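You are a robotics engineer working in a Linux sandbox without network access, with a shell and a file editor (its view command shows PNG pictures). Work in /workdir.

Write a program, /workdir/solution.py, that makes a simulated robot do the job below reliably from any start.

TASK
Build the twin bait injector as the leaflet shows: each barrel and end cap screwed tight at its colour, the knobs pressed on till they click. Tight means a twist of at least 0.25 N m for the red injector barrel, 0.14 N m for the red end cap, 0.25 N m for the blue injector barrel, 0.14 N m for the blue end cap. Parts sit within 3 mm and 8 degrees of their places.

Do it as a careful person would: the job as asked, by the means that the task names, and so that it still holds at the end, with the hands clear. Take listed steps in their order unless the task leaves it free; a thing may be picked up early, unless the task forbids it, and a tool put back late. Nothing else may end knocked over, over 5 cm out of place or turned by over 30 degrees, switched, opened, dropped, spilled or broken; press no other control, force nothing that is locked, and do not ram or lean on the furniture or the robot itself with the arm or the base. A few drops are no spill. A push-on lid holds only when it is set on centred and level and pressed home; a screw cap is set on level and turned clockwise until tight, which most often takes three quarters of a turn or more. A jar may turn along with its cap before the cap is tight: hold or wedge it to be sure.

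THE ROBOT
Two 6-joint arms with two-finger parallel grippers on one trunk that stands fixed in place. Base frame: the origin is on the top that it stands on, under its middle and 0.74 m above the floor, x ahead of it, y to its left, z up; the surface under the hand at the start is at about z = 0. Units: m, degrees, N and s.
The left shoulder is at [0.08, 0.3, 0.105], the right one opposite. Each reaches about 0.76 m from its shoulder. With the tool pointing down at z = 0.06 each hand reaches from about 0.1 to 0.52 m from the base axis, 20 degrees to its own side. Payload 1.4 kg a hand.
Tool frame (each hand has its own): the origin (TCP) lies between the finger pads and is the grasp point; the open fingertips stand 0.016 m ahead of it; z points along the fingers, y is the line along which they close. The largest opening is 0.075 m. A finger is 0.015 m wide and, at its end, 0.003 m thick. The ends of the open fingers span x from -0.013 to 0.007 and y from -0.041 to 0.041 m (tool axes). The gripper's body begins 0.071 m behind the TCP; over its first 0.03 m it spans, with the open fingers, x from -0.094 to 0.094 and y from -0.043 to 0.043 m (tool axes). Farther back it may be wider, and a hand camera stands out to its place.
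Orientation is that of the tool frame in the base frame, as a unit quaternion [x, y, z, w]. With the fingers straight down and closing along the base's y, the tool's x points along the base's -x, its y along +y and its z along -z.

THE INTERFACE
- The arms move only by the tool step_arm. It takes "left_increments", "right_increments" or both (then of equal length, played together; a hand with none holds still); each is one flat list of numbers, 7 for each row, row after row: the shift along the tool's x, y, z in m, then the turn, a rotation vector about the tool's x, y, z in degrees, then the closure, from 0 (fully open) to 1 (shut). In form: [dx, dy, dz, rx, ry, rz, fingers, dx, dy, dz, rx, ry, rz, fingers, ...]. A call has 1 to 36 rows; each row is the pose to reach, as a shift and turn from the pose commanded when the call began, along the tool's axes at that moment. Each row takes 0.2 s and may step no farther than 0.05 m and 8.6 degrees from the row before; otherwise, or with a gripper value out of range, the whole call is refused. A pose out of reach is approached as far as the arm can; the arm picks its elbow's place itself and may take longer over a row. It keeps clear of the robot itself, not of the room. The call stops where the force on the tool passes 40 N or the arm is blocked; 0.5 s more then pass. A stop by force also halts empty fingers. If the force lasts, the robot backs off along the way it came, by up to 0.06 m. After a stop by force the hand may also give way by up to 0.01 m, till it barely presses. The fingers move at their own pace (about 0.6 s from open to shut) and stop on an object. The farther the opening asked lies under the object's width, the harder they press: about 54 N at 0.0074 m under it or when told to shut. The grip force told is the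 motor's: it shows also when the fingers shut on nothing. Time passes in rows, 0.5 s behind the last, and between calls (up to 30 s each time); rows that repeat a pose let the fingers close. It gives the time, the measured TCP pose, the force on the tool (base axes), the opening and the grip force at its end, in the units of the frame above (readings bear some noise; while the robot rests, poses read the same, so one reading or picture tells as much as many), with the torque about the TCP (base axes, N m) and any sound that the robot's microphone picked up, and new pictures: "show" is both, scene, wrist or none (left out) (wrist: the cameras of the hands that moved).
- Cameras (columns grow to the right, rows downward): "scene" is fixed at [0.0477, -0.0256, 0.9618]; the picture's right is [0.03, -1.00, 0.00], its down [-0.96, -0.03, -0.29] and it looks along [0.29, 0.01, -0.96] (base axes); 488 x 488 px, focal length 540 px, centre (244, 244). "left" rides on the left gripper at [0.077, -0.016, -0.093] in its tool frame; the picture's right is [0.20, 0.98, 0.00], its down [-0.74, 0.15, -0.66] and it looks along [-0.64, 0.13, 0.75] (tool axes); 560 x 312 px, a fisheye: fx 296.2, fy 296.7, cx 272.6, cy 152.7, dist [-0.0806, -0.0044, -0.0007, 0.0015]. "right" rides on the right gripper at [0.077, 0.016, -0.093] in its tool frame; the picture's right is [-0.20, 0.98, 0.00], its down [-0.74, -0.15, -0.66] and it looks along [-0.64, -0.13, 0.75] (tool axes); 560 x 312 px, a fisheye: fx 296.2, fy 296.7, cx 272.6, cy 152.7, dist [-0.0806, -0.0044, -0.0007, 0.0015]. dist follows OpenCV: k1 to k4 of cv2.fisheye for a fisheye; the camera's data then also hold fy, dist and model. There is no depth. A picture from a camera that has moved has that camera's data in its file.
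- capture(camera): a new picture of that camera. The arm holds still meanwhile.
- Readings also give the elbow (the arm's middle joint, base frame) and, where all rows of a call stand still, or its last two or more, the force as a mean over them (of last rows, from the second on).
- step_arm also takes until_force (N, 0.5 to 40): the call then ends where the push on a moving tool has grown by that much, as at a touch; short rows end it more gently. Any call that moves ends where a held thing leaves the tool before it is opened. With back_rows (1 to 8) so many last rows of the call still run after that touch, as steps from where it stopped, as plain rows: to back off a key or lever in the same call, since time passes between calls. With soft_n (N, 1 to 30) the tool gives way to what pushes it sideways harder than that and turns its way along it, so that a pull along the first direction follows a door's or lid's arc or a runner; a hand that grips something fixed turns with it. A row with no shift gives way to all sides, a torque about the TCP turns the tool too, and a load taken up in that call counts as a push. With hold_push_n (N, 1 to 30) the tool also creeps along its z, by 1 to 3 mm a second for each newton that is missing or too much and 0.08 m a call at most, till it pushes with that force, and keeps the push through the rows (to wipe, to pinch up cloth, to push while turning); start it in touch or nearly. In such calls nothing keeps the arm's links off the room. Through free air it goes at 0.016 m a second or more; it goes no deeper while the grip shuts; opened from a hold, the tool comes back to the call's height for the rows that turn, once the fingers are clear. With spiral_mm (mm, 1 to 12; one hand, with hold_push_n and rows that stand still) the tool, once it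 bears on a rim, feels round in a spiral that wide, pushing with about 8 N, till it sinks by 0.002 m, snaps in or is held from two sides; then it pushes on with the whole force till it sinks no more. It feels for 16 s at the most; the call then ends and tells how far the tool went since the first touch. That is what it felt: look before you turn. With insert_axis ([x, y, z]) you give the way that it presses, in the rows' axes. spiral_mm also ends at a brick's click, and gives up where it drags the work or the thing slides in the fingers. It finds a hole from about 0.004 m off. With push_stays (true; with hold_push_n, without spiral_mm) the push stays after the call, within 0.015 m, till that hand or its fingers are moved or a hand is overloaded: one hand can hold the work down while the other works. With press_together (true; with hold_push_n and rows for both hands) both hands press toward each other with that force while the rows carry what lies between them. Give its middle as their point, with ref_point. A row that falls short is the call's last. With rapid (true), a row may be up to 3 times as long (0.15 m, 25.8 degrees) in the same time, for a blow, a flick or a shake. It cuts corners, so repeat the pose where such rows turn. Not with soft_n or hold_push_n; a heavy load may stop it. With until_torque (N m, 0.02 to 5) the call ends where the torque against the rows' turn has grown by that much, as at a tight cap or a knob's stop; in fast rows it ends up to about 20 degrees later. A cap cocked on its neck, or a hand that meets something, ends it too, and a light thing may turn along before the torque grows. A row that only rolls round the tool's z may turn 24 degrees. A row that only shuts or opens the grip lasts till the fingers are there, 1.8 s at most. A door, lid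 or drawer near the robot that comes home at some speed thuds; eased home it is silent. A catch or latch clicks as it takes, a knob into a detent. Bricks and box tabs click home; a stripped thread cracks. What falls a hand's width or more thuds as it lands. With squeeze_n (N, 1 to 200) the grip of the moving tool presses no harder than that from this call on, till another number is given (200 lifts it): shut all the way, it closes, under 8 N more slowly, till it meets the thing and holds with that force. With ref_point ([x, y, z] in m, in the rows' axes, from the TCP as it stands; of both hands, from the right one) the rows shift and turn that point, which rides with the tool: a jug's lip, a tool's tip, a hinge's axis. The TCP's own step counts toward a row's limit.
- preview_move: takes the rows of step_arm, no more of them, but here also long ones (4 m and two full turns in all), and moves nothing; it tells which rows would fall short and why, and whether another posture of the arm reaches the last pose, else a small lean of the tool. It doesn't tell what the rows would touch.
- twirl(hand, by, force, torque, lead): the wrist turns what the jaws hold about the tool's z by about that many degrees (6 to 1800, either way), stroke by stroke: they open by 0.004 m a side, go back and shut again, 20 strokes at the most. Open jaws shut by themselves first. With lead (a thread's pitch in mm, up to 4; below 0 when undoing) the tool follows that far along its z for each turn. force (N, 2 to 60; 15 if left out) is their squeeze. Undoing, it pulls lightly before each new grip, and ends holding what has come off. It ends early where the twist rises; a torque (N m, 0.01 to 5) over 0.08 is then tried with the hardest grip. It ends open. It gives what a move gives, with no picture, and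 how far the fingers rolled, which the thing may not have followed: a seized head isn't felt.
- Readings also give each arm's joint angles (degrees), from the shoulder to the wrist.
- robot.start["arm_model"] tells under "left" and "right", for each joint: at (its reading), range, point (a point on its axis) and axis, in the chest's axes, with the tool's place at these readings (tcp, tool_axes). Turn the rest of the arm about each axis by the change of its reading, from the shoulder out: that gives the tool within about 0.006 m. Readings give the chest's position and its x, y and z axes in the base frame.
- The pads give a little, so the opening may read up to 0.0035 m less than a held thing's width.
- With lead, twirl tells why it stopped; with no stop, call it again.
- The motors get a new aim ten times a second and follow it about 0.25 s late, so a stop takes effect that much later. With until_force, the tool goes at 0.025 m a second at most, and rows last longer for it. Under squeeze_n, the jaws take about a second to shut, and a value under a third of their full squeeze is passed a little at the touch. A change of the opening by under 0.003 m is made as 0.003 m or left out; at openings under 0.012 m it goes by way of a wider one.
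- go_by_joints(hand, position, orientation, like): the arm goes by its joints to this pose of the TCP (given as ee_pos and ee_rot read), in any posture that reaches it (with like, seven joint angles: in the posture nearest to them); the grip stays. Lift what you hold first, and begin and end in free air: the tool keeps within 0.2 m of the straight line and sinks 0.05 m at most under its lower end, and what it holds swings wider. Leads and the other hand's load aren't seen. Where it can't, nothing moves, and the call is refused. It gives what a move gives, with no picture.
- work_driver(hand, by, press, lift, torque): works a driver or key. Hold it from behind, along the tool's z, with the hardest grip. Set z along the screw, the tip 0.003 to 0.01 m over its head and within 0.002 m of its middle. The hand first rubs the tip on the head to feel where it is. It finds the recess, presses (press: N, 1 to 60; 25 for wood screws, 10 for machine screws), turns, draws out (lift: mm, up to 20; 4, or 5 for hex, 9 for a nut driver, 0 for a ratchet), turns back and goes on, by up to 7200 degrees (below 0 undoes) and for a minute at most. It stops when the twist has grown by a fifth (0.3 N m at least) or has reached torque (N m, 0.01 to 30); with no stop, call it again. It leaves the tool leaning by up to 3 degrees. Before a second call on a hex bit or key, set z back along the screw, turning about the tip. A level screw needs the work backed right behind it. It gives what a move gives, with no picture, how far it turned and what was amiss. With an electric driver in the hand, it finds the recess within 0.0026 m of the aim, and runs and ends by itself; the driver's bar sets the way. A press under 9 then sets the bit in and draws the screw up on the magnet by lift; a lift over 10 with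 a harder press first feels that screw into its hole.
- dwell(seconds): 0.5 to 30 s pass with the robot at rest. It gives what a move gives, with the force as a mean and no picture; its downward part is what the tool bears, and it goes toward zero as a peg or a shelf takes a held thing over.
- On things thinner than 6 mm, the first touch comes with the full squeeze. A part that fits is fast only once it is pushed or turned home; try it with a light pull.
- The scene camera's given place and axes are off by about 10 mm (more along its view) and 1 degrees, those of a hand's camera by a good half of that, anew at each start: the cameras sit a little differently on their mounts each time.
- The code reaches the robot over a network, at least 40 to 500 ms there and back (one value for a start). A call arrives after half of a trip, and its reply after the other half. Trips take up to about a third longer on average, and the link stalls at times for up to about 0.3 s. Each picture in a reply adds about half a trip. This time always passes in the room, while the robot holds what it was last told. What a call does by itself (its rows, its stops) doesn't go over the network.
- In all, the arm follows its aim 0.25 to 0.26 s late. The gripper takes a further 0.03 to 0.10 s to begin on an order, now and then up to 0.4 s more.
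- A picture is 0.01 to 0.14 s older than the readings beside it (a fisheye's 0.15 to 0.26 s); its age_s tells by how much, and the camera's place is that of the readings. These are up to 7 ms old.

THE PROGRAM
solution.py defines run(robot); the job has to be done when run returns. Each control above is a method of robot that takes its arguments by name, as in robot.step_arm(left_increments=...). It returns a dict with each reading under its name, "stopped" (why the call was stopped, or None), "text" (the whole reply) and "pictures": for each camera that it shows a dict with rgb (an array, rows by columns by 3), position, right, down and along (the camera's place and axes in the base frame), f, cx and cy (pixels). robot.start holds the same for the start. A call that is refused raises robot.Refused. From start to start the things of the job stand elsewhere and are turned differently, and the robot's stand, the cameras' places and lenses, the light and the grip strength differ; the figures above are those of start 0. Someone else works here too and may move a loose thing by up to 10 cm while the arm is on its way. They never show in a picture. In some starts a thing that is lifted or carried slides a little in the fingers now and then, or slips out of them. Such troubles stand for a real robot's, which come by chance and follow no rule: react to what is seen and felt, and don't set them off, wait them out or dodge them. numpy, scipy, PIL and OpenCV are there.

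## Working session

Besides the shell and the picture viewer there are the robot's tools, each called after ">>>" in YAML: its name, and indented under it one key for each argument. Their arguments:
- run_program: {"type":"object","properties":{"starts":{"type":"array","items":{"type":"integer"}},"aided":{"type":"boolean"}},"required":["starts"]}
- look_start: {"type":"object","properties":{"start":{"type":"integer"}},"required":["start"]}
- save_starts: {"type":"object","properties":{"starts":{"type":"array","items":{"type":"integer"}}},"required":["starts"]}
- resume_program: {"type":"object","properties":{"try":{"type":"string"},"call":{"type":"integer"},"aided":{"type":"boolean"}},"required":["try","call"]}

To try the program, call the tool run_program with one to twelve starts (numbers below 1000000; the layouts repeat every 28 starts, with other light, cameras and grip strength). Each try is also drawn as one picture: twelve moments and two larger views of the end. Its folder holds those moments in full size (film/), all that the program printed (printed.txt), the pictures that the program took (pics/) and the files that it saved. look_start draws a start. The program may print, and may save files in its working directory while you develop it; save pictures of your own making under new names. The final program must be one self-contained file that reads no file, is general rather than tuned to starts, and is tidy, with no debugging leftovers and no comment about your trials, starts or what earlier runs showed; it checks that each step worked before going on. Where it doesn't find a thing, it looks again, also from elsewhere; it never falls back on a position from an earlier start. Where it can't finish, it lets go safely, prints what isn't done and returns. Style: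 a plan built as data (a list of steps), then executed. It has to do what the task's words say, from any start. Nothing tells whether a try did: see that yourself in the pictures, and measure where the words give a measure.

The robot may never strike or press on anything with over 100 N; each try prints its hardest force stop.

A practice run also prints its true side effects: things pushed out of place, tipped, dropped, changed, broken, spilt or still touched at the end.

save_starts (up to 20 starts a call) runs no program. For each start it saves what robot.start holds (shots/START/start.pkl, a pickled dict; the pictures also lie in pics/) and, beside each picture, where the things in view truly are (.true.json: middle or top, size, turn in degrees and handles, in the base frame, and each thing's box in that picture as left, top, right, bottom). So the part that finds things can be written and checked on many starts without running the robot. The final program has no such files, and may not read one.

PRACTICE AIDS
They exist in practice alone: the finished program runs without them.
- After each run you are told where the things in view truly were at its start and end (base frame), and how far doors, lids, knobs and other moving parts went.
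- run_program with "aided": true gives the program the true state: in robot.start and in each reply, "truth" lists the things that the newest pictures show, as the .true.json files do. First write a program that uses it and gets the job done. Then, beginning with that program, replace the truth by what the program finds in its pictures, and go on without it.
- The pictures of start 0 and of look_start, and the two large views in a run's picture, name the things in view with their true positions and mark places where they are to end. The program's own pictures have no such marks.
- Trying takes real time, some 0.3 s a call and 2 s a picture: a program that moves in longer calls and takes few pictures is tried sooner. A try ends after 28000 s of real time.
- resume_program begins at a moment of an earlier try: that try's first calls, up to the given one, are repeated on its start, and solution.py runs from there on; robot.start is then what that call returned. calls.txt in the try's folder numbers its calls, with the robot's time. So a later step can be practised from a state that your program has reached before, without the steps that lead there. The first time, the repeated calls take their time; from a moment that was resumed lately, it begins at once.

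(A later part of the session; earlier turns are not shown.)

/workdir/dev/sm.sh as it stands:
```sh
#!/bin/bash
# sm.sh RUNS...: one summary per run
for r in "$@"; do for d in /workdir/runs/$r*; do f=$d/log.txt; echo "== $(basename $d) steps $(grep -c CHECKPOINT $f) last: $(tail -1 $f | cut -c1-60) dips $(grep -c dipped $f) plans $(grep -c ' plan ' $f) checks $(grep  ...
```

>>> run_program:
  starts: [56,58,59,61,64,65,69,72,75,81,82]
  aided: true

```text
start 56: the program ran to its end; ended at 4304 s after 1685 calls; force stops 0; side effects: twin knob blue is still touched; picture: runs/064_start56/film.png
truly, at the start (base frame, m): blending block middle [0.305, 0.053, 0.024], turned -131.0 degrees; nozzle insert middle [0.479, 0.18, 0.01], turned 84.0 degrees; seal ring middle [0.325, 0.31, 0.023], turned -92.0 degrees; plunger rod middle [0.444, 0.229, 0.067], turned -92.0 degrees; barrel brace middle [0.266, 0.274, 0.024], turned -92.0 degrees; nozzle insert middle [0.373, -0.343, 0.01], turned -113.0 degrees; seal ring middle [0.321, -0.278, 0.023], turned -90.0 degrees; plunger rod middle [0.444, -0.202, 0.067], turned -90.0 degrees; link bar middle [0.264, -0.24, 0.024], turned -90.0 degrees; red injector barrel middle [0.562, 0.199, 0.019], turned -35.0 degrees; red end cap middle [0.373, 0.24, 0.02], turned -90.0 degrees; push knob middle [0.405, 0.179, 0.012], turned 174.0 degrees; blue injector barrel middle [0.444, -0.278, 0.055], turned -90.0 degrees; blue end cap middle [0.382, -0.278, 0.02], turned -90.0 degrees; push knob middle [0.31, -0.14, 0.011], turned -26.0 degrees; injector parts board middle [0.358, 0.271, 0.012], turned -92.0 degrees
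truly, at the end (base frame, m): blending block middle [0.213, -0.01, 0.024], turned -90.0 degrees; seal ring middle [0.214, 0.025, 0.036], turned -99.0 degrees; plunger rod middle [0.214, 0.025, 0.112], turned -133.0 degrees; barrel brace middle [0.214, -0.009, 0.084], turned -90.0 degrees; seal ring middle [0.213, -0.044, 0.036], turned 43.0 degrees; plunger rod middle [0.214, -0.043, 0.112], turned -44.0 degrees; link bar middle [0.213, -0.01, 0.153], turned -90.0 degrees; red injector barrel middle [0.214, 0.024, 0.08], turned 139.0 degrees; red end cap middle [0.214, 0.024, 0.121], turned -132.0 degrees; push knob middle [0.214, 0.025, 0.168], turned 127.0 degrees; blue injector barrel middle [0.213, -0.044, 0.08], turned -9.0 degrees; blue end cap middle [0.213, -0.044, 0.121], turned -31.0 degrees; push knob middle [0.21, -0.041, 0.177], turned 92.0 degrees; blue t-shirt middle [0.354, 0.537, 0.03], its own corners (two of the hem, then the upper outer ends) [[0.388, 0.65, 0.003], [0.296, 0.542, 0.002], [0.311, 0.528, 0.014], [0.429, 0.576, 0.001]], the middle of its top edge [0.325, 0.474, 0.005], 19% lying open; injector parts board middle [0.358, 0.27, 0.012], turned -92.0 degrees; injector parts board middle [0.356, -0.24, 0.012], turned -90.0 degrees
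fit knob at blue: the knob at blue was not found
fit knob at blue: the knob at blue does not go into its place
fit knob at blue: the knob at blue does not go into its place
fit knob at blue: the knob at blue does not go into its place
fit knob at blue: the knob at blue does not go into its place

start 58: the program ran to its end; ended at 3079 s after 1274 calls; force stops 0; side effects: none; picture: runs/064_start58/film.png
truly, at the start (base frame, m): blending block middle [0.319, -0.122, 0.024], turned 10.0 degrees; nozzle insert middle [0.358, 0.115, 0.022], turned -108.0 degrees; seal ring middle [0.279, 0.164, 0.023], turned -90.0 degrees; plunger rod middle [0.402, 0.088, 0.067], turned -90.0 degrees; barrel brace middle [0.222, 0.126, 0.024], turned -90.0 degrees; nozzle insert middle [0.419, -0.281, 0.01], turned 161.0 degrees; seal ring middle [0.238, -0.423, 0.023], turned -84.0 degrees; plunger rod middle [0.352, -0.334, 0.067], turned -84.0 degrees; link bar middle [0.178, -0.392, 0.024], turned -84.0 degrees; red injector barrel middle [0.402, 0.164, 0.055], turned -90.0 degrees; red end cap middle [0.34, 0.164, 0.02], turned -90.0 degrees; push knob middle [0.356, 0.04, 0.012], turned 179.0 degrees; blue injector barrel middle [0.361, -0.409, 0.055], turned -84.0 degrees; blue end cap middle [0.273, -0.482, 0.008], turned 45.0 degrees; push knob middle [0.307, -0.377, 0.023], turned -165.0 degrees; blue t-shirt middle [0.304, 0.387, 0.03], its own corners (two of the hem, then the upper outer ends) [[0.338, 0.5, 0.003], [0.246, 0.392, 0.002], [0.261, 0.378, 0.014], [0.379, 0.426, 0.001]], the middle of its top edge [0.275, 0.324, 0.005], 19% lying open
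truly, at the end (base frame, m): blending block middle [0.215, -0.053, 0.024], turned -91.0 degrees; seal ring middle [0.215, -0.018, 0.036], turned -166.0 degrees; plunger rod middle [0.216, -0.018, 0.112], turned -124.0 degrees; barrel brace middle [0.215, -0.052, 0.084], turned -91.0 degrees; link bar middle [0.215, -0.052, 0.153], turned 88.0 degrees; red injector barrel middle [0.216, -0.019, 0.08], turned -74.0 degrees; red end cap middle [0.216, -0.019, 0.121], turned -116.0 degrees; push knob middle [0.216, -0.018, 0.168], turned 130.0 degrees; blue injector barrel middle [0.214, -0.087, 0.08], turned -12.0 degrees; blue end cap middle [0.214, -0.087, 0.121], turned 171.0 degrees; push knob middle [0.214, -0.086, 0.168], turned -34.0 degrees; blue t-shirt middle [0.304, 0.387, 0.03], its own corners (two of the hem, then the upper outer ends) [[0.338, 0.5, 0.003], [0.246, 0.392, 0.002], [0.261, 0.378, 0.014], [0.379, 0.426, 0.001]], the middle of its top edge [0.275, 0.324, 0.005], 19% lying open; injector parts board middle [0.269, -0.381, 0.012], turned -84.0 degrees; leaflet middle [0.547, -0.197, 0.133], turned -84.0 degrees; injector parts board middle [0.315, 0.126, 0.012], turned -90.0 degrees
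fit link: the link does not sit in its place
fit link: no free view was found
fit link: no free view was found
fit link: no free view was found
The injector is built.

start 59: the program ran to its end; ended at 3197 s after 1400 calls; force stops 0; side effects: none; picture: runs/064_start59/film.png
truly, at the start (base frame, m): blending block middle [0.407, 0.041, 0.024], turned -171.0 degrees; nozzle insert middle [0.25, 0.194, 0.01], turned -20.0 degrees; seal ring middle [0.267, 0.366, 0.023], turned -118.0 degrees; plunger rod middle [0.341, 0.241, 0.067], turned -118.0 degrees; barrel brace middle [0.199, 0.358, 0.024], turned -118.0 degrees; nozzle insert middle [0.516, -0.22, 0.01], turned 118.0 degrees; seal ring middle [0.321, -0.269, 0.023], turned -77.0 degrees; plunger rod middle [0.424, -0.168, 0.067], turned -77.0 degrees; link bar middle [0.257, -0.244, 0.024], turned -77.0 degrees; red injector barrel middle [0.498, 0.235, 0.019], turned 149.0 degrees; red end cap middle [0.321, 0.337, 0.02], turned -118.0 degrees; push knob middle [0.249, 0.312, 0.023], turned 124.0 degrees; blue injector barrel middle [0.436, -0.328, 0.019], turned -100.0 degrees; blue end cap middle [0.38, -0.256, 0.02], turned -77.0 degrees; push knob middle [0.345, -0.212, 0.023], turned -110.0 degrees; injector parts board middle [0.347, -0.224, 0.012], turned -77.0 degrees
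truly, at the end (base frame, m): blending block middle [0.195, 0.002, 0.024], turned -90.0 degrees; barrel brace middle [0.195, 0.002, 0.084], turned 91.0 degrees; link bar middle [0.195, 0.002, 0.153], turned -89.0 degrees; red injector barrel middle [0.194, 0.036, 0.08], turned -147.0 degrees; red end cap middle [0.194, 0.036, 0.121], turned -177.0 degrees; push knob middle [0.194, 0.036, 0.168], turned 20.0 degrees; blue injector barrel middle [0.195, -0.032, 0.08], turned 129.0 degrees; blue end cap middle [0.195, -0.032, 0.121], turned -17.0 degrees; push knob middle [0.195, -0.031, 0.168], turned -1.0 degrees; blue t-shirt middle [0.354, 0.587, 0.03], its own corners (two of the hem, then the upper outer ends) [[0.388, 0.7, 0.003], [0.296, 0.592, 0.002], [0.311, 0.578, 0.014], [0.429, 0.626, 0.001]], the middle of its top edge [0.325, 0.524, 0.005], 19% lying open; injector parts board middle [0.281, 0.316, 0.012], turned -118.0 degrees; injector parts board middle [0.347, -0.224, 0.012], turned -77.0 degrees
fit knob at red: the block is not where it was
fit knob at blue: the knob at blue was not found
fit knob at blue: the knob at blue was not found
solution.py:1305: RuntimeWarning: invalid value encountered in scalar divide
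  yield end * facing * (2 * ramp(norm(middle - face) / norm(face), 0.15, 0.45) - 1)
fit knob at blue: the knob at blue was not found
fit knob at blue: the block is not where it was
The injector is built.

start 61: the program ran to its end; ended at 2503 s after 1143 calls; force stops 0; side effects: none; picture: runs/064_start61/film.png
truly, at the start (base frame, m): blending block middle [0.39, 0.124, 0.024], turned -84.0 degrees; nozzle insert middle [0.401, 0.348, 0.021], turned 122.0 degrees; seal ring middle [0.303, 0.361, 0.023], turned -87.0 degrees; plunger rod middle [0.429, 0.291, 0.067], turned -87.0 degrees; barrel brace middle [0.248, 0.321, 0.024], turned -87.0 degrees; nozzle insert middle [0.348, -0.183, 0.022], turned 177.0 degrees; seal ring middle [0.281, -0.194, 0.023], turned -97.0 degrees; plunger rod middle [0.412, -0.133, 0.067], turned -97.0 degrees; link bar middle [0.229, -0.149, 0.024], turned -97.0 degrees; red injector barrel middle [0.411, 0.43, 0.023], turned 42.0 degrees; red end cap middle [0.364, 0.364, 0.02], turned -87.0 degrees; push knob middle [0.293, 0.19, 0.012], turned 122.0 degrees; blue injector barrel middle [0.403, -0.208, 0.055], turned -97.0 degrees; blue end cap middle [0.347, -0.264, 0.008], turned -11.0 degrees; push knob middle [0.347, -0.044, 0.011], turned -76.0 degrees; injector parts board middle [0.34, 0.325, 0.012], turned -87.0 degrees
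truly, at the end (base frame, m): blending block middle [0.204, 0.037, 0.024], turned -91.0 degrees; seal ring middle [0.204, 0.072, 0.036], turned -157.0 degrees; plunger rod middle [0.204, 0.072, 0.112], turned -147.0 degrees; barrel brace middle [0.204, 0.038, 0.084], turned 90.0 degrees; seal ring middle [0.203, 0.003, 0.036], turned -57.0 degrees; plunger rod middle [0.203, 0.004, 0.112], turned -58.0 degrees; link bar middle [0.203, 0.038, 0.153], turned -91.0 degrees; red injector barrel middle [0.204, 0.071, 0.08], turned 97.0 degrees; red end cap middle [0.204, 0.071, 0.121], turned -177.0 degrees; push knob middle [0.204, 0.072, 0.168], turned 17.0 degrees; blue injector barrel middle [0.203, 0.003, 0.08], turned -151.0 degrees; blue end cap middle [0.203, 0.003, 0.121], turned 56.0 degrees; push knob middle [0.203, 0.003, 0.168], turned 98.0 degrees; injector parts board middle [0.34, 0.325, 0.012], turned -87.0 degrees; blue t-shirt middle [0.354, 0.587, 0.03], its own corners (two of the hem, then the upper outer ends) [[0.388, 0.7, 0.003], [0.296, 0.592, 0.002], [0.311, 0.578, 0.014], [0.429, 0.626, 0.001]], the middle of its top edge [0.325, 0.524, 0.005], 19% lying open; injector parts board middle [0.32, -0.16, 0.012], turned -97.0 degrees
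fit insert at blue: no free way for the right arm
fit insert at blue: no free way for the right arm
fit blue cap: out of the right arm's reach
fit knob at blue: the block is not where it was
The injector is built.

start 64: the program ran to its end; ended at 806 s after 318 calls; force stops 0; side effects: none; picture: runs/064_start64/film.png
truly, at the start (base frame, m): blending block middle [0.368, 0.07, 0.024], turned -19.0 degrees; nozzle insert middle [0.342, 0.268, 0.022], turned -40.0 degrees; seal ring middle [0.318, 0.352, 0.023], turned -92.0 degrees; plunger rod middle [0.438, 0.272, 0.067], turned -92.0 degrees; barrel brace middle [0.259, 0.316, 0.024], turned -92.0 degrees; nozzle insert middle [0.35, -0.07, 0.01], turned 152.0 degrees; seal ring middle [0.321, -0.228, 0.023], turned -90.0 degrees; plunger rod middle [0.444, -0.152, 0.067], turned -90.0 degrees; link bar middle [0.264, -0.19, 0.024], turned -90.0 degrees; red injector barrel middle [0.441, 0.348, 0.055], turned -92.0 degrees; red end cap middle [0.379, 0.35, 0.02], turned -92.0 degrees; push knob middle [0.34, 0.226, 0.011], turned -155.0 degrees; blue injector barrel middle [0.397, -0.297, 0.019], turned -125.0 degrees; blue end cap middle [0.382, -0.228, 0.02], turned -90.0 degrees; push knob middle [0.375, -0.089, 0.011], turned 89.0 degrees; injector parts board middle [0.351, 0.313, 0.012], turned -92.0 degrees
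truly, at the end (base frame, m): blending block middle [0.218, 0.024, 0.024], turned -91.0 degrees; nozzle insert middle [0.402, 0.323, 0.021], turned -91.0 degrees; seal ring middle [0.318, 0.352, 0.023], turned -92.0 degrees; plunger rod middle [0.438, 0.272, 0.067], turned -92.0 degrees; barrel brace middle [0.259, 0.316, 0.024], turned -92.0 degrees; nozzle insert middle [0.35, -0.07, 0.01], turned 152.0 degrees; seal ring middle [0.321, -0.228, 0.023], turned -90.0 degrees; plunger rod middle [0.444, -0.152, 0.067], turned -90.0 degrees; link bar middle [0.264, -0.19, 0.024], turned -90.0 degrees; red injector barrel middle [0.441, 0.348, 0.055], turned -92.0 degrees; red end cap middle [0.379, 0.35, 0.02], turned -92.0 degrees; push knob middle [0.34, 0.226, 0.011], turned -155.0 degrees; blue injector barrel middle [0.397, -0.297, 0.019], turned -125.0 degrees; blue end cap middle [0.382, -0.228, 0.02], turned -90.0 degrees; push knob middle [0.375, -0.089, 0.011], turned 89.0 degrees; injector parts board middle [0.351, 0.313, 0.012], turned -92.0 degrees
fit insert at red: the insert at red was not gripped
fit insert at red: stopped in row 7 (left hand): the held thing left the tool; the commanded pose is now the measured one
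fit insert at red: no grip was found for the insert at red
fit insert at red: no grip was found for the insert at red
fit insert at red: no grip was found for the insert at red
fit insert at red: no grip was found for the insert at red
Not done: fit insert at red; fit insert at blue; fit ring at red; fit ring at blue; fit red barrel; screw red barrel; fit blue barrel; screw blue barrel; fit brace; fit rod at red; fit rod at blue; fit red cap; screw red cap; fit blue cap; screw blue cap; fit link; fit knob at red; fit knob at blue; clear hands

start 65: the program ran to its end; ended at 2472 s after 1095 calls; force stops 0; side effects: none; picture: runs/064_start65/film.png
truly, at the start (base frame, m): blending block middle [0.416, -0.012, 0.024], turned 91.0 degrees; nozzle insert middle [0.372, 0.325, 0.01], turned -131.0 degrees; seal ring middle [0.321, 0.268, 0.023], turned -90.0 degrees; plunger rod middle [0.444, 0.192, 0.067], turned -90.0 degrees; barrel brace middle [0.264, 0.23, 0.024], turned -90.0 degrees; nozzle insert middle [0.384, -0.264, 0.022], turned 57.0 degrees; seal ring middle [0.344, -0.313, 0.023], turned -92.0 degrees; plunger rod middle [0.47, -0.242, 0.067], turned -92.0 degrees; link bar middle [0.289, -0.272, 0.024], turned -92.0 degrees; red injector barrel middle [0.597, 0.292, 0.019], turned 174.0 degrees; red end cap middle [0.413, 0.25, 0.02], turned -43.0 degrees; push knob middle [0.343, 0.135, 0.011], turned -104.0 degrees; blue injector barrel middle [0.606, -0.424, 0.019], turned -17.0 degrees; blue end cap middle [0.337, -0.374, 0.008], turned -110.0 degrees; push knob middle [0.361, -0.185, 0.011], turned -102.0 degrees; injector parts board middle [0.381, -0.276, 0.012], turned -92.0 degrees
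truly, at the end (base frame, m): blending block middle [0.2, 0.001, 0.024], turned 90.0 degrees; barrel brace middle [0.2, 0.002, 0.084], turned -90.0 degrees; seal ring middle [0.201, 0.035, 0.036], turned -51.0 degrees; plunger rod middle [0.2, 0.035, 0.112], turned -36.0 degrees; link bar middle [0.2, 0.001, 0.153], turned -90.0 degrees; red injector barrel middle [0.2, -0.033, 0.08], turned 8.0 degrees; red end cap middle [0.2, -0.033, 0.121], turned -110.0 degrees; push knob middle [0.2, -0.033, 0.168], turned -88.0 degrees; blue injector barrel middle [0.2, 0.035, 0.08], turned 36.0 degrees; blue end cap middle [0.2, 0.035, 0.121], turned 27.0 degrees; push knob middle [0.2, 0.035, 0.168], turned -131.0 degrees; blue t-shirt middle [0.354, 0.487, 0.03], its own corners (two of the hem, then the upper outer ends) [[0.388, 0.6, 0.003], [0.296, 0.492, 0.002], [0.311, 0.479, 0.014], [0.429, 0.526, 0.001]], the middle of its top edge [0.325, 0.424, 0.005], 19% lying open; injector parts board middle [0.381, -0.277, 0.012], turned -92.0 degrees; injector parts board middle [0.356, 0.23, 0.012], turned -90.0 degrees; striped lure body middle [0.443, 0.74, 0.036], turned -90.0 degrees; lure parts board middle [0.35, 0.77, 0.014], turned -90.0 degrees
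fit knob at blue: the right arm fell short
The injector is built.

start 69: the program ran to its end; ended at 2207 s after 930 calls; force stops 0; side effects: none; picture: runs/064_start69/film.png
truly, at the start (base frame, m): blending block middle [0.286, -0.114, 0.024], turned 160.0 degrees; nozzle insert middle [0.365, -0.02, 0.008], turned -180.0 degrees; seal ring middle [0.344, 0.163, 0.023], turned -104.0 degrees; plunger rod middle [0.445, 0.059, 0.067], turned -104.0 degrees; barrel brace middle [0.279, 0.14, 0.024], turned -104.0 degrees; nozzle insert middle [0.41, -0.492, 0.01], turned -115.0 degrees; seal ring middle [0.304, -0.424, 0.023], turned -90.0 degrees; plunger rod middle [0.427, -0.348, 0.067], turned -90.0 degrees; link bar middle [0.247, -0.386, 0.024], turned -90.0 degrees; red injector barrel middle [0.463, 0.133, 0.055], turned -104.0 degrees; red end cap middle [0.415, 0.208, 0.008], turned -79.0 degrees; push knob middle [0.314, -0.006, 0.012], turned -12.0 degrees; blue injector barrel middle [0.427, -0.424, 0.055], turned -90.0 degrees; blue end cap middle [0.365, -0.424, 0.02], turned -90.0 degrees; push knob middle [0.4, -0.272, 0.011], turned -4.0 degrees; blue t-shirt middle [0.354, 0.387, 0.03], its own corners (two of the hem, then the upper outer ends) [[0.388, 0.5, 0.003], [0.296, 0.392, 0.002], [0.311, 0.378, 0.014], [0.429, 0.426, 0.001]], the middle of its top edge [0.325, 0.324, 0.005], 19% lying open
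truly, at the end (base frame, m): blending block middle [0.219, -0.036, 0.024], turned -89.0 degrees; seal ring middle [0.218, -0.002, 0.036], turned -135.0 degrees; plunger rod middle [0.218, -0.002, 0.112], turned -131.0 degrees; barrel brace middle [0.219, -0.035, 0.084], turned -88.0 degrees; link bar middle [0.219, -0.037, 0.153], turned 92.0 degrees; red injector barrel middle [0.218, -0.002, 0.08], turned 127.0 degrees; red end cap middle [0.218, -0.002, 0.121], turned 160.0 degrees; push knob middle [0.218, -0.002, 0.168], turned 169.0 degrees; blue injector barrel middle [0.22, -0.07, 0.08], turned -6.0 degrees; blue end cap middle [0.22, -0.07, 0.121], turned 8.0 degrees; push knob middle [0.22, -0.07, 0.168], turned -61.0 degrees; blue t-shirt middle [0.354, 0.387, 0.03], its own corners (two of the hem, then the upper outer ends) [[0.388, 0.5, 0.003], [0.296, 0.392, 0.002], [0.311, 0.378, 0.014], [0.429, 0.426, 0.001]], the middle of its top edge [0.325, 0.324, 0.005], 19% lying open; injector parts board middle [0.339, -0.386, 0.012], turned -90.0 degrees; leaflet middle [0.598, -0.233, 0.133], turned -91.0 degrees; injector parts board middle [0.369, 0.118, 0.012], turned -104.0 degrees
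The injector is built.

start 72: the program ran to its end; ended at 2506 s after 1003 calls; force stops 0; side effects: none; picture: runs/064_start72/film.png
truly, at the start (base frame, m): blending block middle [0.372, -0.013, 0.024], turned -176.0 degrees; nozzle insert middle [0.324, 0.237, 0.022], turned -45.0 degrees; seal ring middle [0.326, 0.28, 0.023], turned -91.0 degrees; plunger rod middle [0.448, 0.203, 0.067], turned -91.0 degrees; barrel brace middle [0.269, 0.243, 0.024], turned -91.0 degrees; nozzle insert middle [0.367, -0.383, 0.01], turned -40.0 degrees; seal ring middle [0.343, -0.292, 0.023], turned -98.0 degrees; plunger rod middle [0.475, -0.233, 0.067], turned -98.0 degrees; link bar middle [0.291, -0.246, 0.024], turned -98.0 degrees; red injector barrel middle [0.449, 0.279, 0.055], turned -91.0 degrees; red end cap middle [0.387, 0.28, 0.02], turned -91.0 degrees; push knob middle [0.291, 0.126, 0.011], turned 102.0 degrees; blue injector barrel middle [0.478, -0.349, 0.03], turned -124.0 degrees; blue end cap middle [0.312, -0.347, 0.008], turned 17.0 degrees; push knob middle [0.425, -0.144, 0.011], turned -114.0 degrees; injector parts board middle [0.383, -0.259, 0.012], turned -98.0 degrees
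truly, at the end (base frame, m): blending block middle [0.208, 0.005, 0.024], turned -89.0 degrees; seal ring middle [0.207, 0.039, 0.036], turned 169.0 degrees; plunger rod middle [0.208, 0.04, 0.112], turned -134.0 degrees; barrel brace middle [0.209, 0.006, 0.084], turned -88.0 degrees; seal ring middle [0.209, -0.029, 0.036], turned -21.0 degrees; plunger rod middle [0.209, -0.029, 0.112], turned -42.0 degrees; link bar middle [0.208, 0.006, 0.153], turned -89.0 degrees; red injector barrel middle [0.207, 0.039, 0.08], turned 144.0 degrees; red end cap middle [0.207, 0.039, 0.121], turned -141.0 degrees; push knob middle [0.209, -0.029, 0.168], turned 74.0 degrees; blue injector barrel middle [0.209, -0.029, 0.08], turned 97.0 degrees; blue end cap middle [0.209, -0.029, 0.121], turned 175.0 degrees; push knob middle [0.208, 0.04, 0.168], turned -152.0 degrees; blue t-shirt middle [0.354, 0.487, 0.03], its own corners (two of the hem, then the upper outer ends) [[0.388, 0.6, 0.003], [0.296, 0.492, 0.002], [0.311, 0.478, 0.014], [0.429, 0.526, 0.001]], the middle of its top edge [0.325, 0.424, 0.005], 19% lying open; injector parts board middle [0.383, -0.259, 0.012], turned -98.0 degrees; injector parts board middle [0.361, 0.242, 0.012], turned -91.0 degrees
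fit knob at red: the knob at red is not where it was
fit knob at red: the block is not where it was
The injector is built.

start 75: the program ran to its end; ended at 2701 s after 1167 calls; force stops 0; side effects: none; picture: runs/064_start75/film.png
truly, at the start (base frame, m): blending block middle [0.355, 0.07, 0.024], turned -33.0 degrees; nozzle insert middle [0.27, 0.386, 0.01], turned 48.0 degrees; seal ring middle [0.321, 0.346, 0.023], turned -78.0 degrees; plunger rod middle [0.457, 0.297, 0.067], turned -78.0 degrees; barrel brace middle [0.273, 0.297, 0.024], turned -78.0 degrees; nozzle insert middle [0.338, -0.052, 0.01], turned 125.0 degrees; seal ring middle [0.251, -0.179, 0.023], turned -120.0 degrees; plunger rod middle [0.396, -0.174, 0.067], turned -120.0 degrees; link bar middle [0.221, -0.118, 0.024], turned -120.0 degrees; red injector barrel middle [0.452, 0.429, 0.019], turned -23.0 degrees; red end cap middle [0.38, 0.358, 0.02], turned -78.0 degrees; push knob middle [0.358, 0.249, 0.023], turned -112.0 degrees; blue injector barrel middle [0.383, -0.42, 0.019], turned -98.0 degrees; blue end cap middle [0.304, -0.209, 0.02], turned -120.0 degrees; push knob middle [0.317, -0.159, 0.023], turned -117.0 degrees; injector parts board middle [0.363, 0.316, 0.012], turned -78.0 degrees
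truly, at the end (base frame, m): blending block middle [0.211, 0.044, 0.024], turned -77.0 degrees; seal ring middle [0.203, 0.078, 0.036], turned 159.0 degrees; plunger rod middle [0.203, 0.078, 0.112], turned -138.0 degrees; barrel brace middle [0.211, 0.045, 0.084], turned -77.0 degrees; seal ring middle [0.218, 0.011, 0.036], turned -95.0 degrees; plunger rod middle [0.218, 0.011, 0.112], turned -77.0 degrees; link bar middle [0.21, 0.044, 0.153], turned -77.0 degrees; red injector barrel middle [0.203, 0.077, 0.08], turned 117.0 degrees; red end cap middle [0.203, 0.077, 0.121], turned -141.0 degrees; push knob middle [0.218, 0.011, 0.168], turned -160.0 degrees; blue injector barrel middle [0.218, 0.011, 0.08], turned -30.0 degrees; blue end cap middle [0.218, 0.011, 0.121], turned -81.0 degrees; push knob middle [0.203, 0.077, 0.168], turned -69.0 degrees; injector parts board middle [0.363, 0.316, 0.012], turned -78.0 degrees; blue t-shirt middle [0.354, 0.587, 0.03], its own corners (two of the hem, then the upper outer ends) [[0.388, 0.7, 0.003], [0.296, 0.592, 0.002], [0.311, 0.578, 0.014], [0.429, 0.626, 0.001]], the middle of its top edge [0.325, 0.524, 0.005], 19% lying open; injector parts board middle [0.301, -0.163, 0.012], turned -120.0 degrees
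fit insert at blue: the insert at blue cannot be set down with this grip
fit knob at red: the block is not where it was
The injector is built.

start 81: the program ran to its end; ended at 2582 s after 1106 calls; force stops 0; side effects: none; picture: runs/064_start81/film.png
truly, at the start (base frame, m): blending block middle [0.301, 0.021, 0.024], turned 134.0 degrees; nozzle insert middle [0.196, 0.18, 0.01], turned -154.0 degrees; seal ring middle [0.271, 0.318, 0.023], turned -90.0 degrees; plunger rod middle [0.394, 0.242, 0.067], turned -90.0 degrees; barrel brace middle [0.214, 0.28, 0.024], turned -90.0 degrees; nozzle insert middle [0.201, -0.178, 0.008], turned -157.0 degrees; seal ring middle [0.259, -0.291, 0.023], turned -67.0 degrees; plunger rod middle [0.343, -0.173, 0.067], turned -67.0 degrees; link bar middle [0.191, -0.278, 0.024], turned -67.0 degrees; red injector barrel middle [0.44, 0.37, 0.019], turned 36.0 degrees; red end cap middle [0.337, 0.255, 0.02], turned -92.0 degrees; push knob middle [0.327, 0.171, 0.011], turned 88.0 degrees; blue injector barrel middle [0.442, -0.194, 0.019], turned 9.0 degrees; blue end cap middle [0.28, -0.345, 0.008], turned -172.0 degrees; push knob middle [0.271, -0.133, 0.012], turned -41.0 degrees; injector parts board middle [0.306, 0.28, 0.012], turned -90.0 degrees
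truly, at the end (base frame, m): blending block middle [0.213, 0.004, 0.024], turned 90.0 degrees; seal ring middle [0.213, -0.029, 0.036], turned -89.0 degrees; plunger rod middle [0.212, -0.03, 0.112], turned -140.0 degrees; barrel brace middle [0.213, 0.005, 0.084], turned -90.0 degrees; seal ring middle [0.212, 0.038, 0.036], turned -62.0 degrees; plunger rod middle [0.213, 0.038, 0.112], turned -30.0 degrees; link bar middle [0.212, 0.004, 0.153], turned 90.0 degrees; red injector barrel middle [0.212, -0.03, 0.08], turned 81.0 degrees; red end cap middle [0.212, -0.03, 0.121], turned -150.0 degrees; push knob middle [0.213, 0.038, 0.168], turned -70.0 degrees; blue injector barrel middle [0.213, 0.038, 0.08], turned 155.0 degrees; blue end cap middle [0.213, 0.038, 0.121], turned -35.0 degrees; push knob middle [0.213, -0.03, 0.168], turned -8.0 degrees; blue t-shirt middle [0.304, 0.537, 0.03], its own corners (two of the hem, then the upper outer ends) [[0.338, 0.65, 0.003], [0.246, 0.542, 0.002], [0.261, 0.528, 0.014], [0.379, 0.576, 0.001]], the middle of its top edge [0.275, 0.474, 0.005], 19% lying open; injector parts board middle [0.305, 0.28, 0.012], turned -90.0 degrees; injector parts board middle [0.276, -0.242, 0.012], turned -67.0 degrees
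The injector is built.

start 82: the program ran to its end; ended at 2471 s after 1161 calls; force stops 0; side effects: none; picture: runs/064_start82/film.png
truly, at the start (base frame, m): blending block middle [0.364, 0.013, 0.024], turned -27.0 degrees; nozzle insert middle [0.374, 0.428, 0.01], turned -118.0 degrees; seal ring middle [0.32, 0.378, 0.023], turned -91.0 degrees; plunger rod middle [0.441, 0.299, 0.067], turned -91.0 degrees; barrel brace middle [0.262, 0.341, 0.024], turned -91.0 degrees; nozzle insert middle [0.317, -0.29, 0.01], turned 145.0 degrees; seal ring middle [0.321, -0.228, 0.023], turned -90.0 degrees; plunger rod middle [0.444, -0.152, 0.067], turned -90.0 degrees; link bar middle [0.264, -0.19, 0.024], turned -90.0 degrees; red injector barrel middle [0.471, 0.412, 0.03], turned 102.0 degrees; red end cap middle [0.381, 0.377, 0.02], turned -91.0 degrees; push knob middle [0.313, 0.232, 0.011], turned 92.0 degrees; blue injector barrel middle [0.397, -0.284, 0.019], turned -178.0 degrees; blue end cap middle [0.382, -0.228, 0.02], turned -90.0 degrees; push knob middle [0.379, -0.116, 0.023], turned 2.0 degrees; injector parts board middle [0.354, 0.339, 0.012], turned -91.0 degrees
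truly, at the end (base frame, m): blending block middle [0.213, 0.023, 0.024], turned -93.0 degrees; nozzle insert middle [0.214, 0.057, 0.048], turned -102.0 degrees; seal ring middle [0.214, 0.056, 0.036], turned -168.0 degrees; plunger rod middle [0.441, 0.299, 0.067], turned -91.0 degrees; barrel brace middle [0.262, 0.341, 0.024], turned -91.0 degrees; nozzle insert middle [0.211, -0.012, 0.048], turned -68.0 degrees; seal ring middle [0.21, -0.012, 0.044], turned -50.0 degrees; plunger rod middle [0.444, -0.152, 0.067], turned -90.0 degrees; link bar middle [0.264, -0.19, 0.024], turned -90.0 degrees; red injector barrel middle [0.471, 0.412, 0.03], turned 102.0 degrees; red end cap middle [0.381, 0.377, 0.02], turned -91.0 degrees; push knob middle [0.313, 0.232, 0.011], turned 92.0 degrees; blue injector barrel middle [0.397, -0.284, 0.019], turned -178.0 degrees; blue end cap middle [0.382, -0.228, 0.02], turned -90.0 degrees; push knob middle [0.379, -0.116, 0.023], turned 2.0 degrees; injector parts board middle [0.354, 0.339, 0.012], turned -91.0 degrees
fit ring at blue: the ring at blue does not sit in its place
fit ring at blue: the ring at blue was not found
fit ring at blue: the ring at blue was not found
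fit ring at blue: no free view was found
fit ring at blue: no free view was found
fit ring at blue: the ring at blue was not found
Not done: fit ring at blue; fit red barrel; screw red barrel; fit blue barrel; screw blue barrel; fit brace; fit rod at red; fit rod at blue; fit red cap; screw red cap; fit blue cap; screw blue cap; fit link; fit knob at red; fit knob at blue; clear hands
```

```bash
cd /workdir; dev/sm.sh 064; sort -k2 -n /tmp/mem.log | head -2
```

```text
== 064_start56 steps 19 last: 1685  4304  261 TROUBLE too long dips 53 plans 20 checks 18
 973  2483  205 TROUBLE fit knob at blue Failure('the knob at blue was not found') 
1144  2925  222 TROUBLE fit knob at blue Failure('the knob at blue does not go into its place') 
1325  3386  236 TROUBLE fit knob at blue Failure('the knob at blue does not go into its place') 
1505  3846  250 TROUBLE fit knob at blue Failure('the knob at blue does not go into its place') 
1683  4298  261 TROUBLE fit knob at blue Failure('the knob at blue does not go into its place') 
1685  4304  261 TROUBLE too long
== 064_start58 steps 21 last: 1274  3079  301 CHECKPOINT 1274 clear hands 251 dips 14 plans 18 checks 27
 826  1998  151 TROUBLE fit link Failure('the link does not sit in its place') 
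 970  2335  215 TROUBLE fit link NoWay('no free view was found') 
1013  2460  245 TROUBLE fit link NoWay('no free view was found') 
1140  2766  282 TROUBLE fit link NoWay('no free view was found') 
== 064_start59 steps 21 last: 1400  3197  408 CHECKPOINT 1400 clear hands 243 dips 15 plans 18 checks 19
 947  2069  153 TROUBLE fit knob at red Failure('the block is not where it was') 
1046  2332  232 TROUBLE fit knob at blue Failure('the knob at blue was not found') 
1170  2638  296 TROUBLE fit knob at blue Failure('the knob at blue was not found') 
1261  2908  381 TROUBLE fit knob at blue Failure('the knob at blue was not found') 
1350  3102  404 TROUBLE fit knob at blue Failure('the block is not where it was') 
== 064_start61 steps 21 last: 1143  2502  196 CHECKPOINT 1143 clear hands 236 dips 15 plans 23 checks 18
 136   320   68 TROUBLE fit insert at blue NoWay('no free way for the right arm') 
 181   413   76 TROUBLE fit insert at blue NoWay('no free way for the right arm') 
 777  1717  148 TROUBLE fit blue cap NoWay("out of the right arm's reach") 
1094  2409  192 TROUBLE fit knob at blue Failure('the block is not where it was') 
== 064_start64 steps 2 last:  315   780  135 TROUBLE fit insert at red NoWay('no grip was dips 0 plans 2 checks 0
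  72   180   37 TROUBLE fit insert at red Failure('the insert at red was not gripped') 
 127   314   53 TROUBLE fit insert at red Slip('stopped in row 7 (left hand): the held thing left the tool; the commanded pose is now the measured one') 
 176   426   77 TROUBLE fit insert at red NoWay('no grip was found for the insert at red') 
 225   556   98 TROUBLE fit insert at red NoWay('no grip was found for the insert at red') 
 270   667  112 TROUBLE fit insert at red NoWay('no grip was found for the insert at red') 
 315   780  135 TROUBLE fit insert at red NoWay('no grip was found for the insert at red') 
== 064_start65 steps 21 last: 1095  2472  178 CHECKPOINT 1095 clear hands 245 dips 14 plans 18 checks 24
1017  2317  168 TROUBLE fit knob at blue Failure('the right arm fell short') 
== 064_start69 steps 21 last:  930  2207  161 CHECKPOINT 930 clear hands 245 dips 14 plans 17 checks 21
== 064_start72 steps 21 last: 1003  2505  202 CHECKPOINT 1003 clear hands 244 dips 14 plans 18 checks 24
 842  2133  175 TROUBLE fit knob at red Failure('the knob at red is not where it was') 
 922  2321  194 TROUBLE fit knob at red Failure('the block is not where it was') 
== 064_start75 steps 21 last: 1167  2701  193 CHECKPOINT 1167 clear hands 231 dips 14 plans 19 checks 20
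 109   271   46 TROUBLE fit insert at blue NoWay('the insert at blue cannot be set down with this grip') 
1079  2516  185 TROUBLE fit knob at red Failure('the block is not where it was') 
== 064_start81 steps 21 last: 1106  2582  225 CHECKPOINT 1106 clear hands 245 dips 14 plans 20 checks 20
== 064_start82 steps 5 last: 1161  2471  266 TROUBLE fit ring at blue Failure('the ring a dips 2 plans 4 checks 21
 200   470   97 TROUBLE fit ring at blue Failure('the ring at blue does not sit in its place') 
 440   962  136 TROUBLE fit ring at blue Failure('the ring at blue was not found') 
 677  1439  167 TROUBLE fit ring at blue Failure('the ring at blue was not found') 
 802  1726  211 TROUBLE fit ring at blue NoWay('no free view was found') 
 966  2073  236 TROUBLE fit ring at blue NoWay('no free view was found') 
1161  2471  266 TROUBLE fit ring at blue Failure('the ring at blue was not found') 
07:40:13 1632
07:36:13 1634
```

```bash
cd /workdir; pkill -f "free -m"; L() { awk -v a=$2 -v b=$3 '$1>=a && $1<=b' runs/064_start$1/log.txt | grep -v "settle" | cut -c1-150 | sed 's/  */ /g'; echo; }; L 59 934 947; L 61 1082 1094; L 72 910 922; L 75 1068 1079; L 59 1340 1350
```

```text
 937 2056 153 dipped 10 -5.56 [-0.91 0.04 0.27 -0. 0.99 -0.28]
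 938 2058 153 lowered -1.19 [ 0.53 0.32 -0.22 -0.16 0.52 -0.16]
 940 2061 153 press 6 1.03 None
 941 2062 153 press 12 0.59 None
 942 2063 153 heard snap
 942 2063 153 press 16 -0.79 snap
 946 2069 153 look {} [207.84 -0.89 -89.82]
 947 2069 153 look {'right board': 1.0} [207.84 -0.89 -89.82]
 947 2069 153 guides [0.25] [] 0
 947 2069 153 guides [0.] [] 0
 947 2069 153 TROUBLE fit knob at red Failure('the block is not where it was') 

1084 2396 192 dipped 10 -2.82 [-0.29 0.21 0.06 0.12 0.69 -0.15]
1085 2398 192 lowered -2.16 [-0.12 -0.31 0.01 0.01 0.58 0.01]
1087 2401 192 press 6 0.64 None
1088 2402 192 press 12 -0.21 None
1089 2404 192 heard snap
1089 2404 192 press 16 -1.7 snap
1093 2409 192 look {} [207.73 39.71 -89.94]
1094 2409 192 look {'block': 0.46} [207.73 39.71 -89.94]
1094 2409 192 guides [0.17] [] 0
1094 2409 192 guides [0.] [] 0.46
1094 2409 192 TROUBLE fit knob at blue Failure('the block is not where it was') 

 910 2302 192 press 12 0.54 None
 911 2303 192 heard snap
 911 2303 192 press 16 -0.67 snap
 915 2310 192 look {} [209.08 3.63 -89.3 ]
 916 2310 193 look {'block': 0.81, 'left board': 0.89} [208.44 4.08 -89.19]
 916 2310 193 guides [0.17] [] 0
 916 2310 193 guides [0.83] [array([ 0.59, -0.5 , -0. ])] 0.81
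 916 2310 193 check knob at red 0.67 [ 1.36 1.49 1.18 -0.4 -0.05 -0.03] ('T', [208, 40, 168], 0)
 917 2310 193 look {} [208.44 4.08 -89.19]
 919 2314 193 look {'block': 0.83, 'left board': 0.88} [208.35 4.06 -89.2 ]
 919 2314 193 guides [0.17] [] 0
 919 2314 194 guides [0.67] [array([ 0.57, -0.58, -0. ])] 0.83
 919 2314 194 check knob at red 0.64 [ 1.5 1.79 1.21 0.17 0.08 -0.24] ('T', [208, 40, 168], 0)
 921 2321 194 look {} [208.35 4.06 -89.2 ]
 922 2321 194 look {} [208.35 4.06 -89.2 ]
 922 2321 194 guides [0.17] [] 0
 922 2321 194 guides [0.] [] 0
 922 2321 194 TROUBLE fit knob at red Failure('the block is not where it was') 

1069 2503 185 dipped 10 -5.86 [-1.05 -0.24 0.33 0.3 1.13 -0.21]
1070 2505 185 lowered -1.72 [-0.05 -0.02 -0.01 0.18 0.43 -0.2 ]
1072 2507 185 press 6 1.76 None
1073 2509 185 press 12 0.22 None
1074 2510 185 heard snap
1074 2510 185 press 16 -0.97 snap
1078 2516 185 look {} [211.08 42.7 -77.92]
1079 2516 185 look {} [211.08 42.7 -77.92]
1079 2516 185 guides [0.17] [] 0
1079 2516 185 guides [0.] [] 0
1079 2516 185 TROUBLE fit knob at red Failure('the block is not where it was') 

1340 3089 404 dipped 10 -6.18 [-1.62 0.04 0.5 0.31 1.3 -0.51]
1341 3091 404 lowered -2.05 [-0.79 0.26 0.27 0. -0.11 -0.36]
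1343 3094 404 press 6 0.03 None
1344 3095 404 press 12 -0.64 None
1345 3097 404 heard snap
1345 3097 404 press 16 -1.85 snap
1349 3102 404 look {} [206.81 0.28 -89.54]
1350 3102 404 look {} [206.81 0.28 -89.54]
1350 3102 404 guides [0.33] [] 0
1350 3102 404 guides [0.17] [] 0
1350 3102 404 TROUBLE fit knob at blue Failure('the block is not where it was') 
```

```bash
cd /workdir; L() { awk -v a=$2 -v b=$3 '$1>=a && $1<=b' runs/064_start$1/log.txt | grep -v "settle\|look {" | cut -c1-130 | sed 's/  */ /g'; echo; }; L 56 835 1085; tail -n 3 runs/064_start56/log.txt; python3 dev/crop.py 064_start56 1060,1061,1070,1071 213 -44 165 2>&1 | tail -3; cat dev/crop.py
```

```text
 835 2093 133 gripped 19.5 26.2 19.8 [ -0.53 0. 0.93 0.42 0. 180. ]
 837 2096 133 held 0.81 [ 0.13 -0.87 0.12 0.33 0.6 0.01]
 843 2112 135 guides [0.08 0.58] [array([-0.09, 0.39, 0.26])] 1.0
 843 2112 135 guides [0.46 0. ] [array([ 0.02, 1.15, -0.66])] 0.47
 843 2112 135 held 0.66 [-0.87 0.97 -0.44 0.01 0.48 0.1 ]
 847 2117 135 guides [0.08 0.48] [array([-0.17, 0.73, 0.5 ])] 1.0
 847 2117 135 guides [0.45 0. ] [array([ 0.02, 0.17, -0.08])] 0.51
 847 2117 135 held 0.66 [-0.65 0.44 -1.08 0.03 0.18 -0.09]
 855 2143 136 dipped 18 -6.63 [-1.92 -0.19 0.61 -0.41 1.19 -0.18]
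 856 2145 136 lowered -1.24 [-1.04 0.41 0.35 -0.21 0.21 0.05]
 860 2150 136 guides [0.59 0.96] [array([-0.8 , 0.51, 0.23]), array([-0.7 , -0.09, -0.02])] 0
 860 2150 136 guides [0.44 0.18] [array([-0.32, 1.65, -1.11])] 0.49
 860 2150 136 check link 0.73 [-0.93 0.06 -1.42 2.83 1.38 0.23] ('T', [213, -10, 153], 0)
 861 2161 139 CHECKPOINT 861 fit link 248
 861 2161 139 STEP fit knob at red
 866 2175 142 inspect knob at red 2 0.53 0.47 [411.6 187.74 11.96] 89.68 -157.65
 868 2182 144 inspect knob at red 3 0.53 0.52 [399.46 194.57 11.61] 84.61 -80.13
 870 2191 147 inspect knob at red 4 0.67 0.54 [398.67 194.06 10.56] 81.73 -76.01
 870 2191 148 plan knob at red left -6.97 False [334. 38. 0.5] [ 12.79 0. 19.6 -0. -125. -0. ]
 872 2198 148 take knob at red 0.7 [0.05 0.12 0.75] [0. 0.5 0.11]
 877 2213 149 gripped 22.7 26.4 24 [-0.01 0. 0.27 0. 0.26 0. ]
 879 2216 149 held 0.66 [-0.63 -0.01 -0.04 0.05 1.27 -0. ]
 882 2222 149 held 0.75 [ 2.09 0.38 1.03 0.09 -0.83 0.01]
 890 2240 151 inspect knob at red 2 0.85 0.61 [331.27 40.62 0.56] 0.59 -123.09
 890 2240 152 plan knob at red left 1.82 True [210.61 27.82 160.2 ] [ 3.86 0. 18.56 -0. -165. -0. ]
 892 2246 152 take knob at red 0.83 [ 0. -0. 0.] [ 0.22 -0.27 -0.26]
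 896 2257 152 gripped 22.7 26.1 24 [0.62 0. 0.55 0. 0.17 0. ]
 898 2260 152 held 0.78 [ 0.56 -0. 0.25 0.06 0.15 0.01]
 903 2271 153 guides [0.52] [array([-0.23, 0.08, -0.07])] 0.88
 903 2271 153 guides [0.64] [array([-1.2 , 0.28, 0.2 ])] 0
 903 2271 154 held 0.7 [ 0.77 0.42 -0.22 -0.05 0.2 0.01]
 907 2276 154 guides [0.5] [array([0.36, 0.22, 0. ])] 0.94
 907 2276 154 guides [0.85] [array([-0.59, 0.08, 0.01])] 0
 907 2276 154 held 0.73 [-0.68 -0.58 0.06 0.1 0.07 0.01]
 911 2290 154 dipped 10 -6.03 [-0.97 0.32 0.23 0.25 0.91 -0.51]
 912 2292 154 lowered -1.14 [-0.22 0.99 0.03 0.06 0.63 -0.02]
 914 2294 154 press 6 1.44 None
 915 2296 154 press 12 0.98 None
 916 2298 154 heard snap
 916 2298 154 press 16 -0.74 snap
 921 2304 154 guides [0.17] [] 0.91
 921 2304 154 guides [0.] [] 0
 921 2304 154 check knob at red 0.69 [-0.16 0.17 0.52 -0.44 0.87 0.05] ('T', [214, 25, 168], 0)
 922 2309 155 CHECKPOINT 922 fit knob at red 248
 922 2309 155 STEP fit knob at blue
 927 2328 159 inspect knob at blue 2 0.42 0.42 [ 85.14 -394.42 -1.06] 40.21 109.97
 929 2333 160 inspect knob at blue 3 0.42 0.39 [ 82.65 -387.69 -3.98] 3.32 127.24
 931 2341 161 inspect knob at blue 4 0.31 0.31 [ 75.99 -392.92 -6.24] 39.91 93.13
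 933 2346 163 inspect knob at blue 5 0.35 0.34 [ 68.8 -387.33 5.33] 88.34 -1.05
 937 2360 167 inspect knob at blue 2 0.41 0.37 [ 64.95 -377.81 6.6 ] 91.07 -87.62
 939 2365 168 inspect knob at blue 3 0.39 0.38 [ 62.22 -378.29 8.51] 92.86 -86.74
 941 2372 170 inspect knob at blue 4 0.3 0.3 [ 48.44 -383.39 8.47] 90.34 0.66
 943 2377 172 inspect knob at blue 5 0.33 0.31 [ 84.34 -389.82 -4.72] 30.52 126.98
 947 2392 176 inspect knob at blue 2 0.34 0.34 [ 59.63 -386.64 2.72] 10.9 103.86
 949 2399 177 inspect knob at blue 3 0.33 0.32 [ 65.83 -388.74 -2.75] 11.72 104.82
 951 2408 181 inspect knob at blue 4 0.38 0.34 [ 53.4 -384.26 9.36] 87.4 2.4
 953 2416 183 inspect knob at blue 5 0.31 0.3 [ 63.61 -387.84 -2.43] 14.8 56.39
 957 2430 188 inspect knob at blue 2 0.4 0.39 [ 71.97 -384.32 6.85] 90.43 -15.1
 959 2436 189 inspect knob at blue 3 0.38 0.36 [ 81.24 -387.52 -4.12] 9.21 60.17
 961 2441 191 inspect knob at blue 4 0.37 0.33 [ 70.29 -376.69 6.91] 86.52 -89.68
 963 2447 193 inspect knob at blue 5 0.39 0.39 [ 72.6 -384.26 12.9 ] 93.62 -177.0
 967 2461 199 inspect knob at blue 2 0.37 0.36 [ 64.01 -385.23 -4.41] 8.97 -30.59
 969 2469 201 inspect knob at blue 3 0.38 0.35 [ 52.93 -377.19 5.25] 81.87 -89.39
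 971 2478 203 inspect knob at blue 4 0.39 0.38 [ 57.33 -377.74 8.02] 81.8 -89.37
 973 2483 205 inspect knob at blue 5 0.43 0.36 [ 81.75 -377.37 5.85] 88.14 -88.64
 973 2483 205 TROUBLE fit knob at blue Failure('the knob at blue was not found') 
1014 2577 212 STEP fit knob at blue
1018 2593 213 inspect knob at blue 2 0.76 0.53 [ 308.44 -135.38 -0.09] 0.04 -64.68
1018 2593 214 plan knob at blue right 1.61 True [210.25 -40.09 160.2 ] [ 3.86 0. 18.56 -0. -165. -0. ]
1020 2598 214 take knob at blue 0.76 [ 0. 0. -0.] [ 0.01 -0.27 -0.17]
1026 2616 214 gripped 23.0 26.1 24 [-1.6 0. -0.07 0. -0.24 0. ]
1028 2619 215 held 0.77 [ 0.91 0.08 0.26 -0.24 -0.31 0.01]
1033 2630 215 guides [0.65] [array([-0.18, -0.3 , -0.07])] 0.99
1033 2630 215 guides [0.67] [array([-0.23, -0.38, 0.54])] 0
1033 2630 216 held 0.61 [ 1.25 0.33 0.87 -0.11 1.29 0.01]
1037 2635 216 guides [0.33] [] 0.97
1037 2635 216 guides [0.33] [] 0
1037 2635 216 held 0.53 [-0.08 -0.37 -0.23 0.16 -2.42 -0. ]
1045 2661 216 dipped 10 0.29 [-1.84 3.83 0.45 0.12 0.04 -1.02]
1048 2664 216 guides [0.42] [array([-0.51, 0. , 0. ])] 0.99
1048 2664 216 guides [0.4] [] 0
1048 2664 217 held 0.59 [-0.69 -0.61 -0.05 0.17 1.82 0.06]
1056 2690 217 dipped 10 0.34 [ 0.91 3.79 -0.24 -0.13 -0.29 -1.27]
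1059 2693 217 guides [0.42] [array([-0.43, 0.03, -0. ])] 1.0
1059 2693 217 guides [0.08] [] 0
1059 2693 217 held 0.58 [ 0.53 0.11 -0.11 -0.14 -1.63 -0. ]
1067 2720 217 dipped 10 0.22 [-0.12 4.05 0.04 0.11 -0.03 -0.91]
1070 2723 217 guides [0.5] [array([-0.46, 0.1 , -0. ])] 1.0
1070 2723 217 guides [0.4] [] 0
1070 2723 218 held 0.56 [-0.01 0.17 -0.25 0.38 -0.16 -0.06]
1078 2749 218 dipped 10 -0.08 [ 0.68 4.09 -0.18 0.21 0.02 -0.9 ]
1081 2752 218 guides [0.5] [array([-0.34, 0.08, -0. ])] 0.99
1081 2752 218 guides [0.55] [array([ 0.41, 0.38, -0.52])] 0
1081 2752 218 held 0.53 [-0.53 0.33 0.36 -0.21 0.72 0.07]

1683  4298  261   dipped 10 -0.11 [-0.39  4.7   0.1  -0.17 -0.14 -1.03]
1683  4298  261 TROUBLE fit knob at blue Failure('the knob at blue does not go into its place') 
1685  4304  261 TROUBLE too long
    im=np.pad(np.clip(s.rgb,0,255).astype(np.uint8),((h,h),(h,h),(0,0))); c=np.clip(s.pixels(P).astype(int),0,[559,311])
                      ^^^^^
AttributeError: 'Shot' object has no attribute 'rgb'
# crop.py run n1,n2,.. x y z [half] [zoom]: crops of these shots about a base-frame point
exec(open('/workdir/dev/off.py').read())
ns=[int(v) for v in sys.argv[2].split(',')]; cal,S,D=load(sys.argv[1],lambda n:n in ns); P=np.array(sys.argv[3:6],float); h=int(sys.argv[6]) if len(sys.argv)>6 else 55; z=float(sys.argv[7]) if len(sys.argv)>7 else 3; ims=[]
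for s in S:
    if s.n in ns:
        im=np.pad(np.clip(s.rgb,0,255).astype(np.uint8),((h,h),(h,h),(0,0))); c=np.clip(s.pixels(P).astype(int),0,[559,311])
        im=np.ascontiguousarray(cv2.resize(im[c[1]:c[1]+2*h,c[0]:c[0]+2*h],None,fx=z,fy=z,interpolation=cv2.INTER_CUBIC)); cv2.putText(im,'%d %s'%(s.n,s.name[0]),(5,18),0,.6,(255,255,0),2); ims.append(im)
k=min(len(ims),4); ims+=[ims[0]*0]*(-len(ims)%k)
cv2.imwrite('/workdir/v/a.png',np.vstack([np.hstack(ims[i:i+k]) for i in range(0,len(ims),k)])[...,::-1])
```

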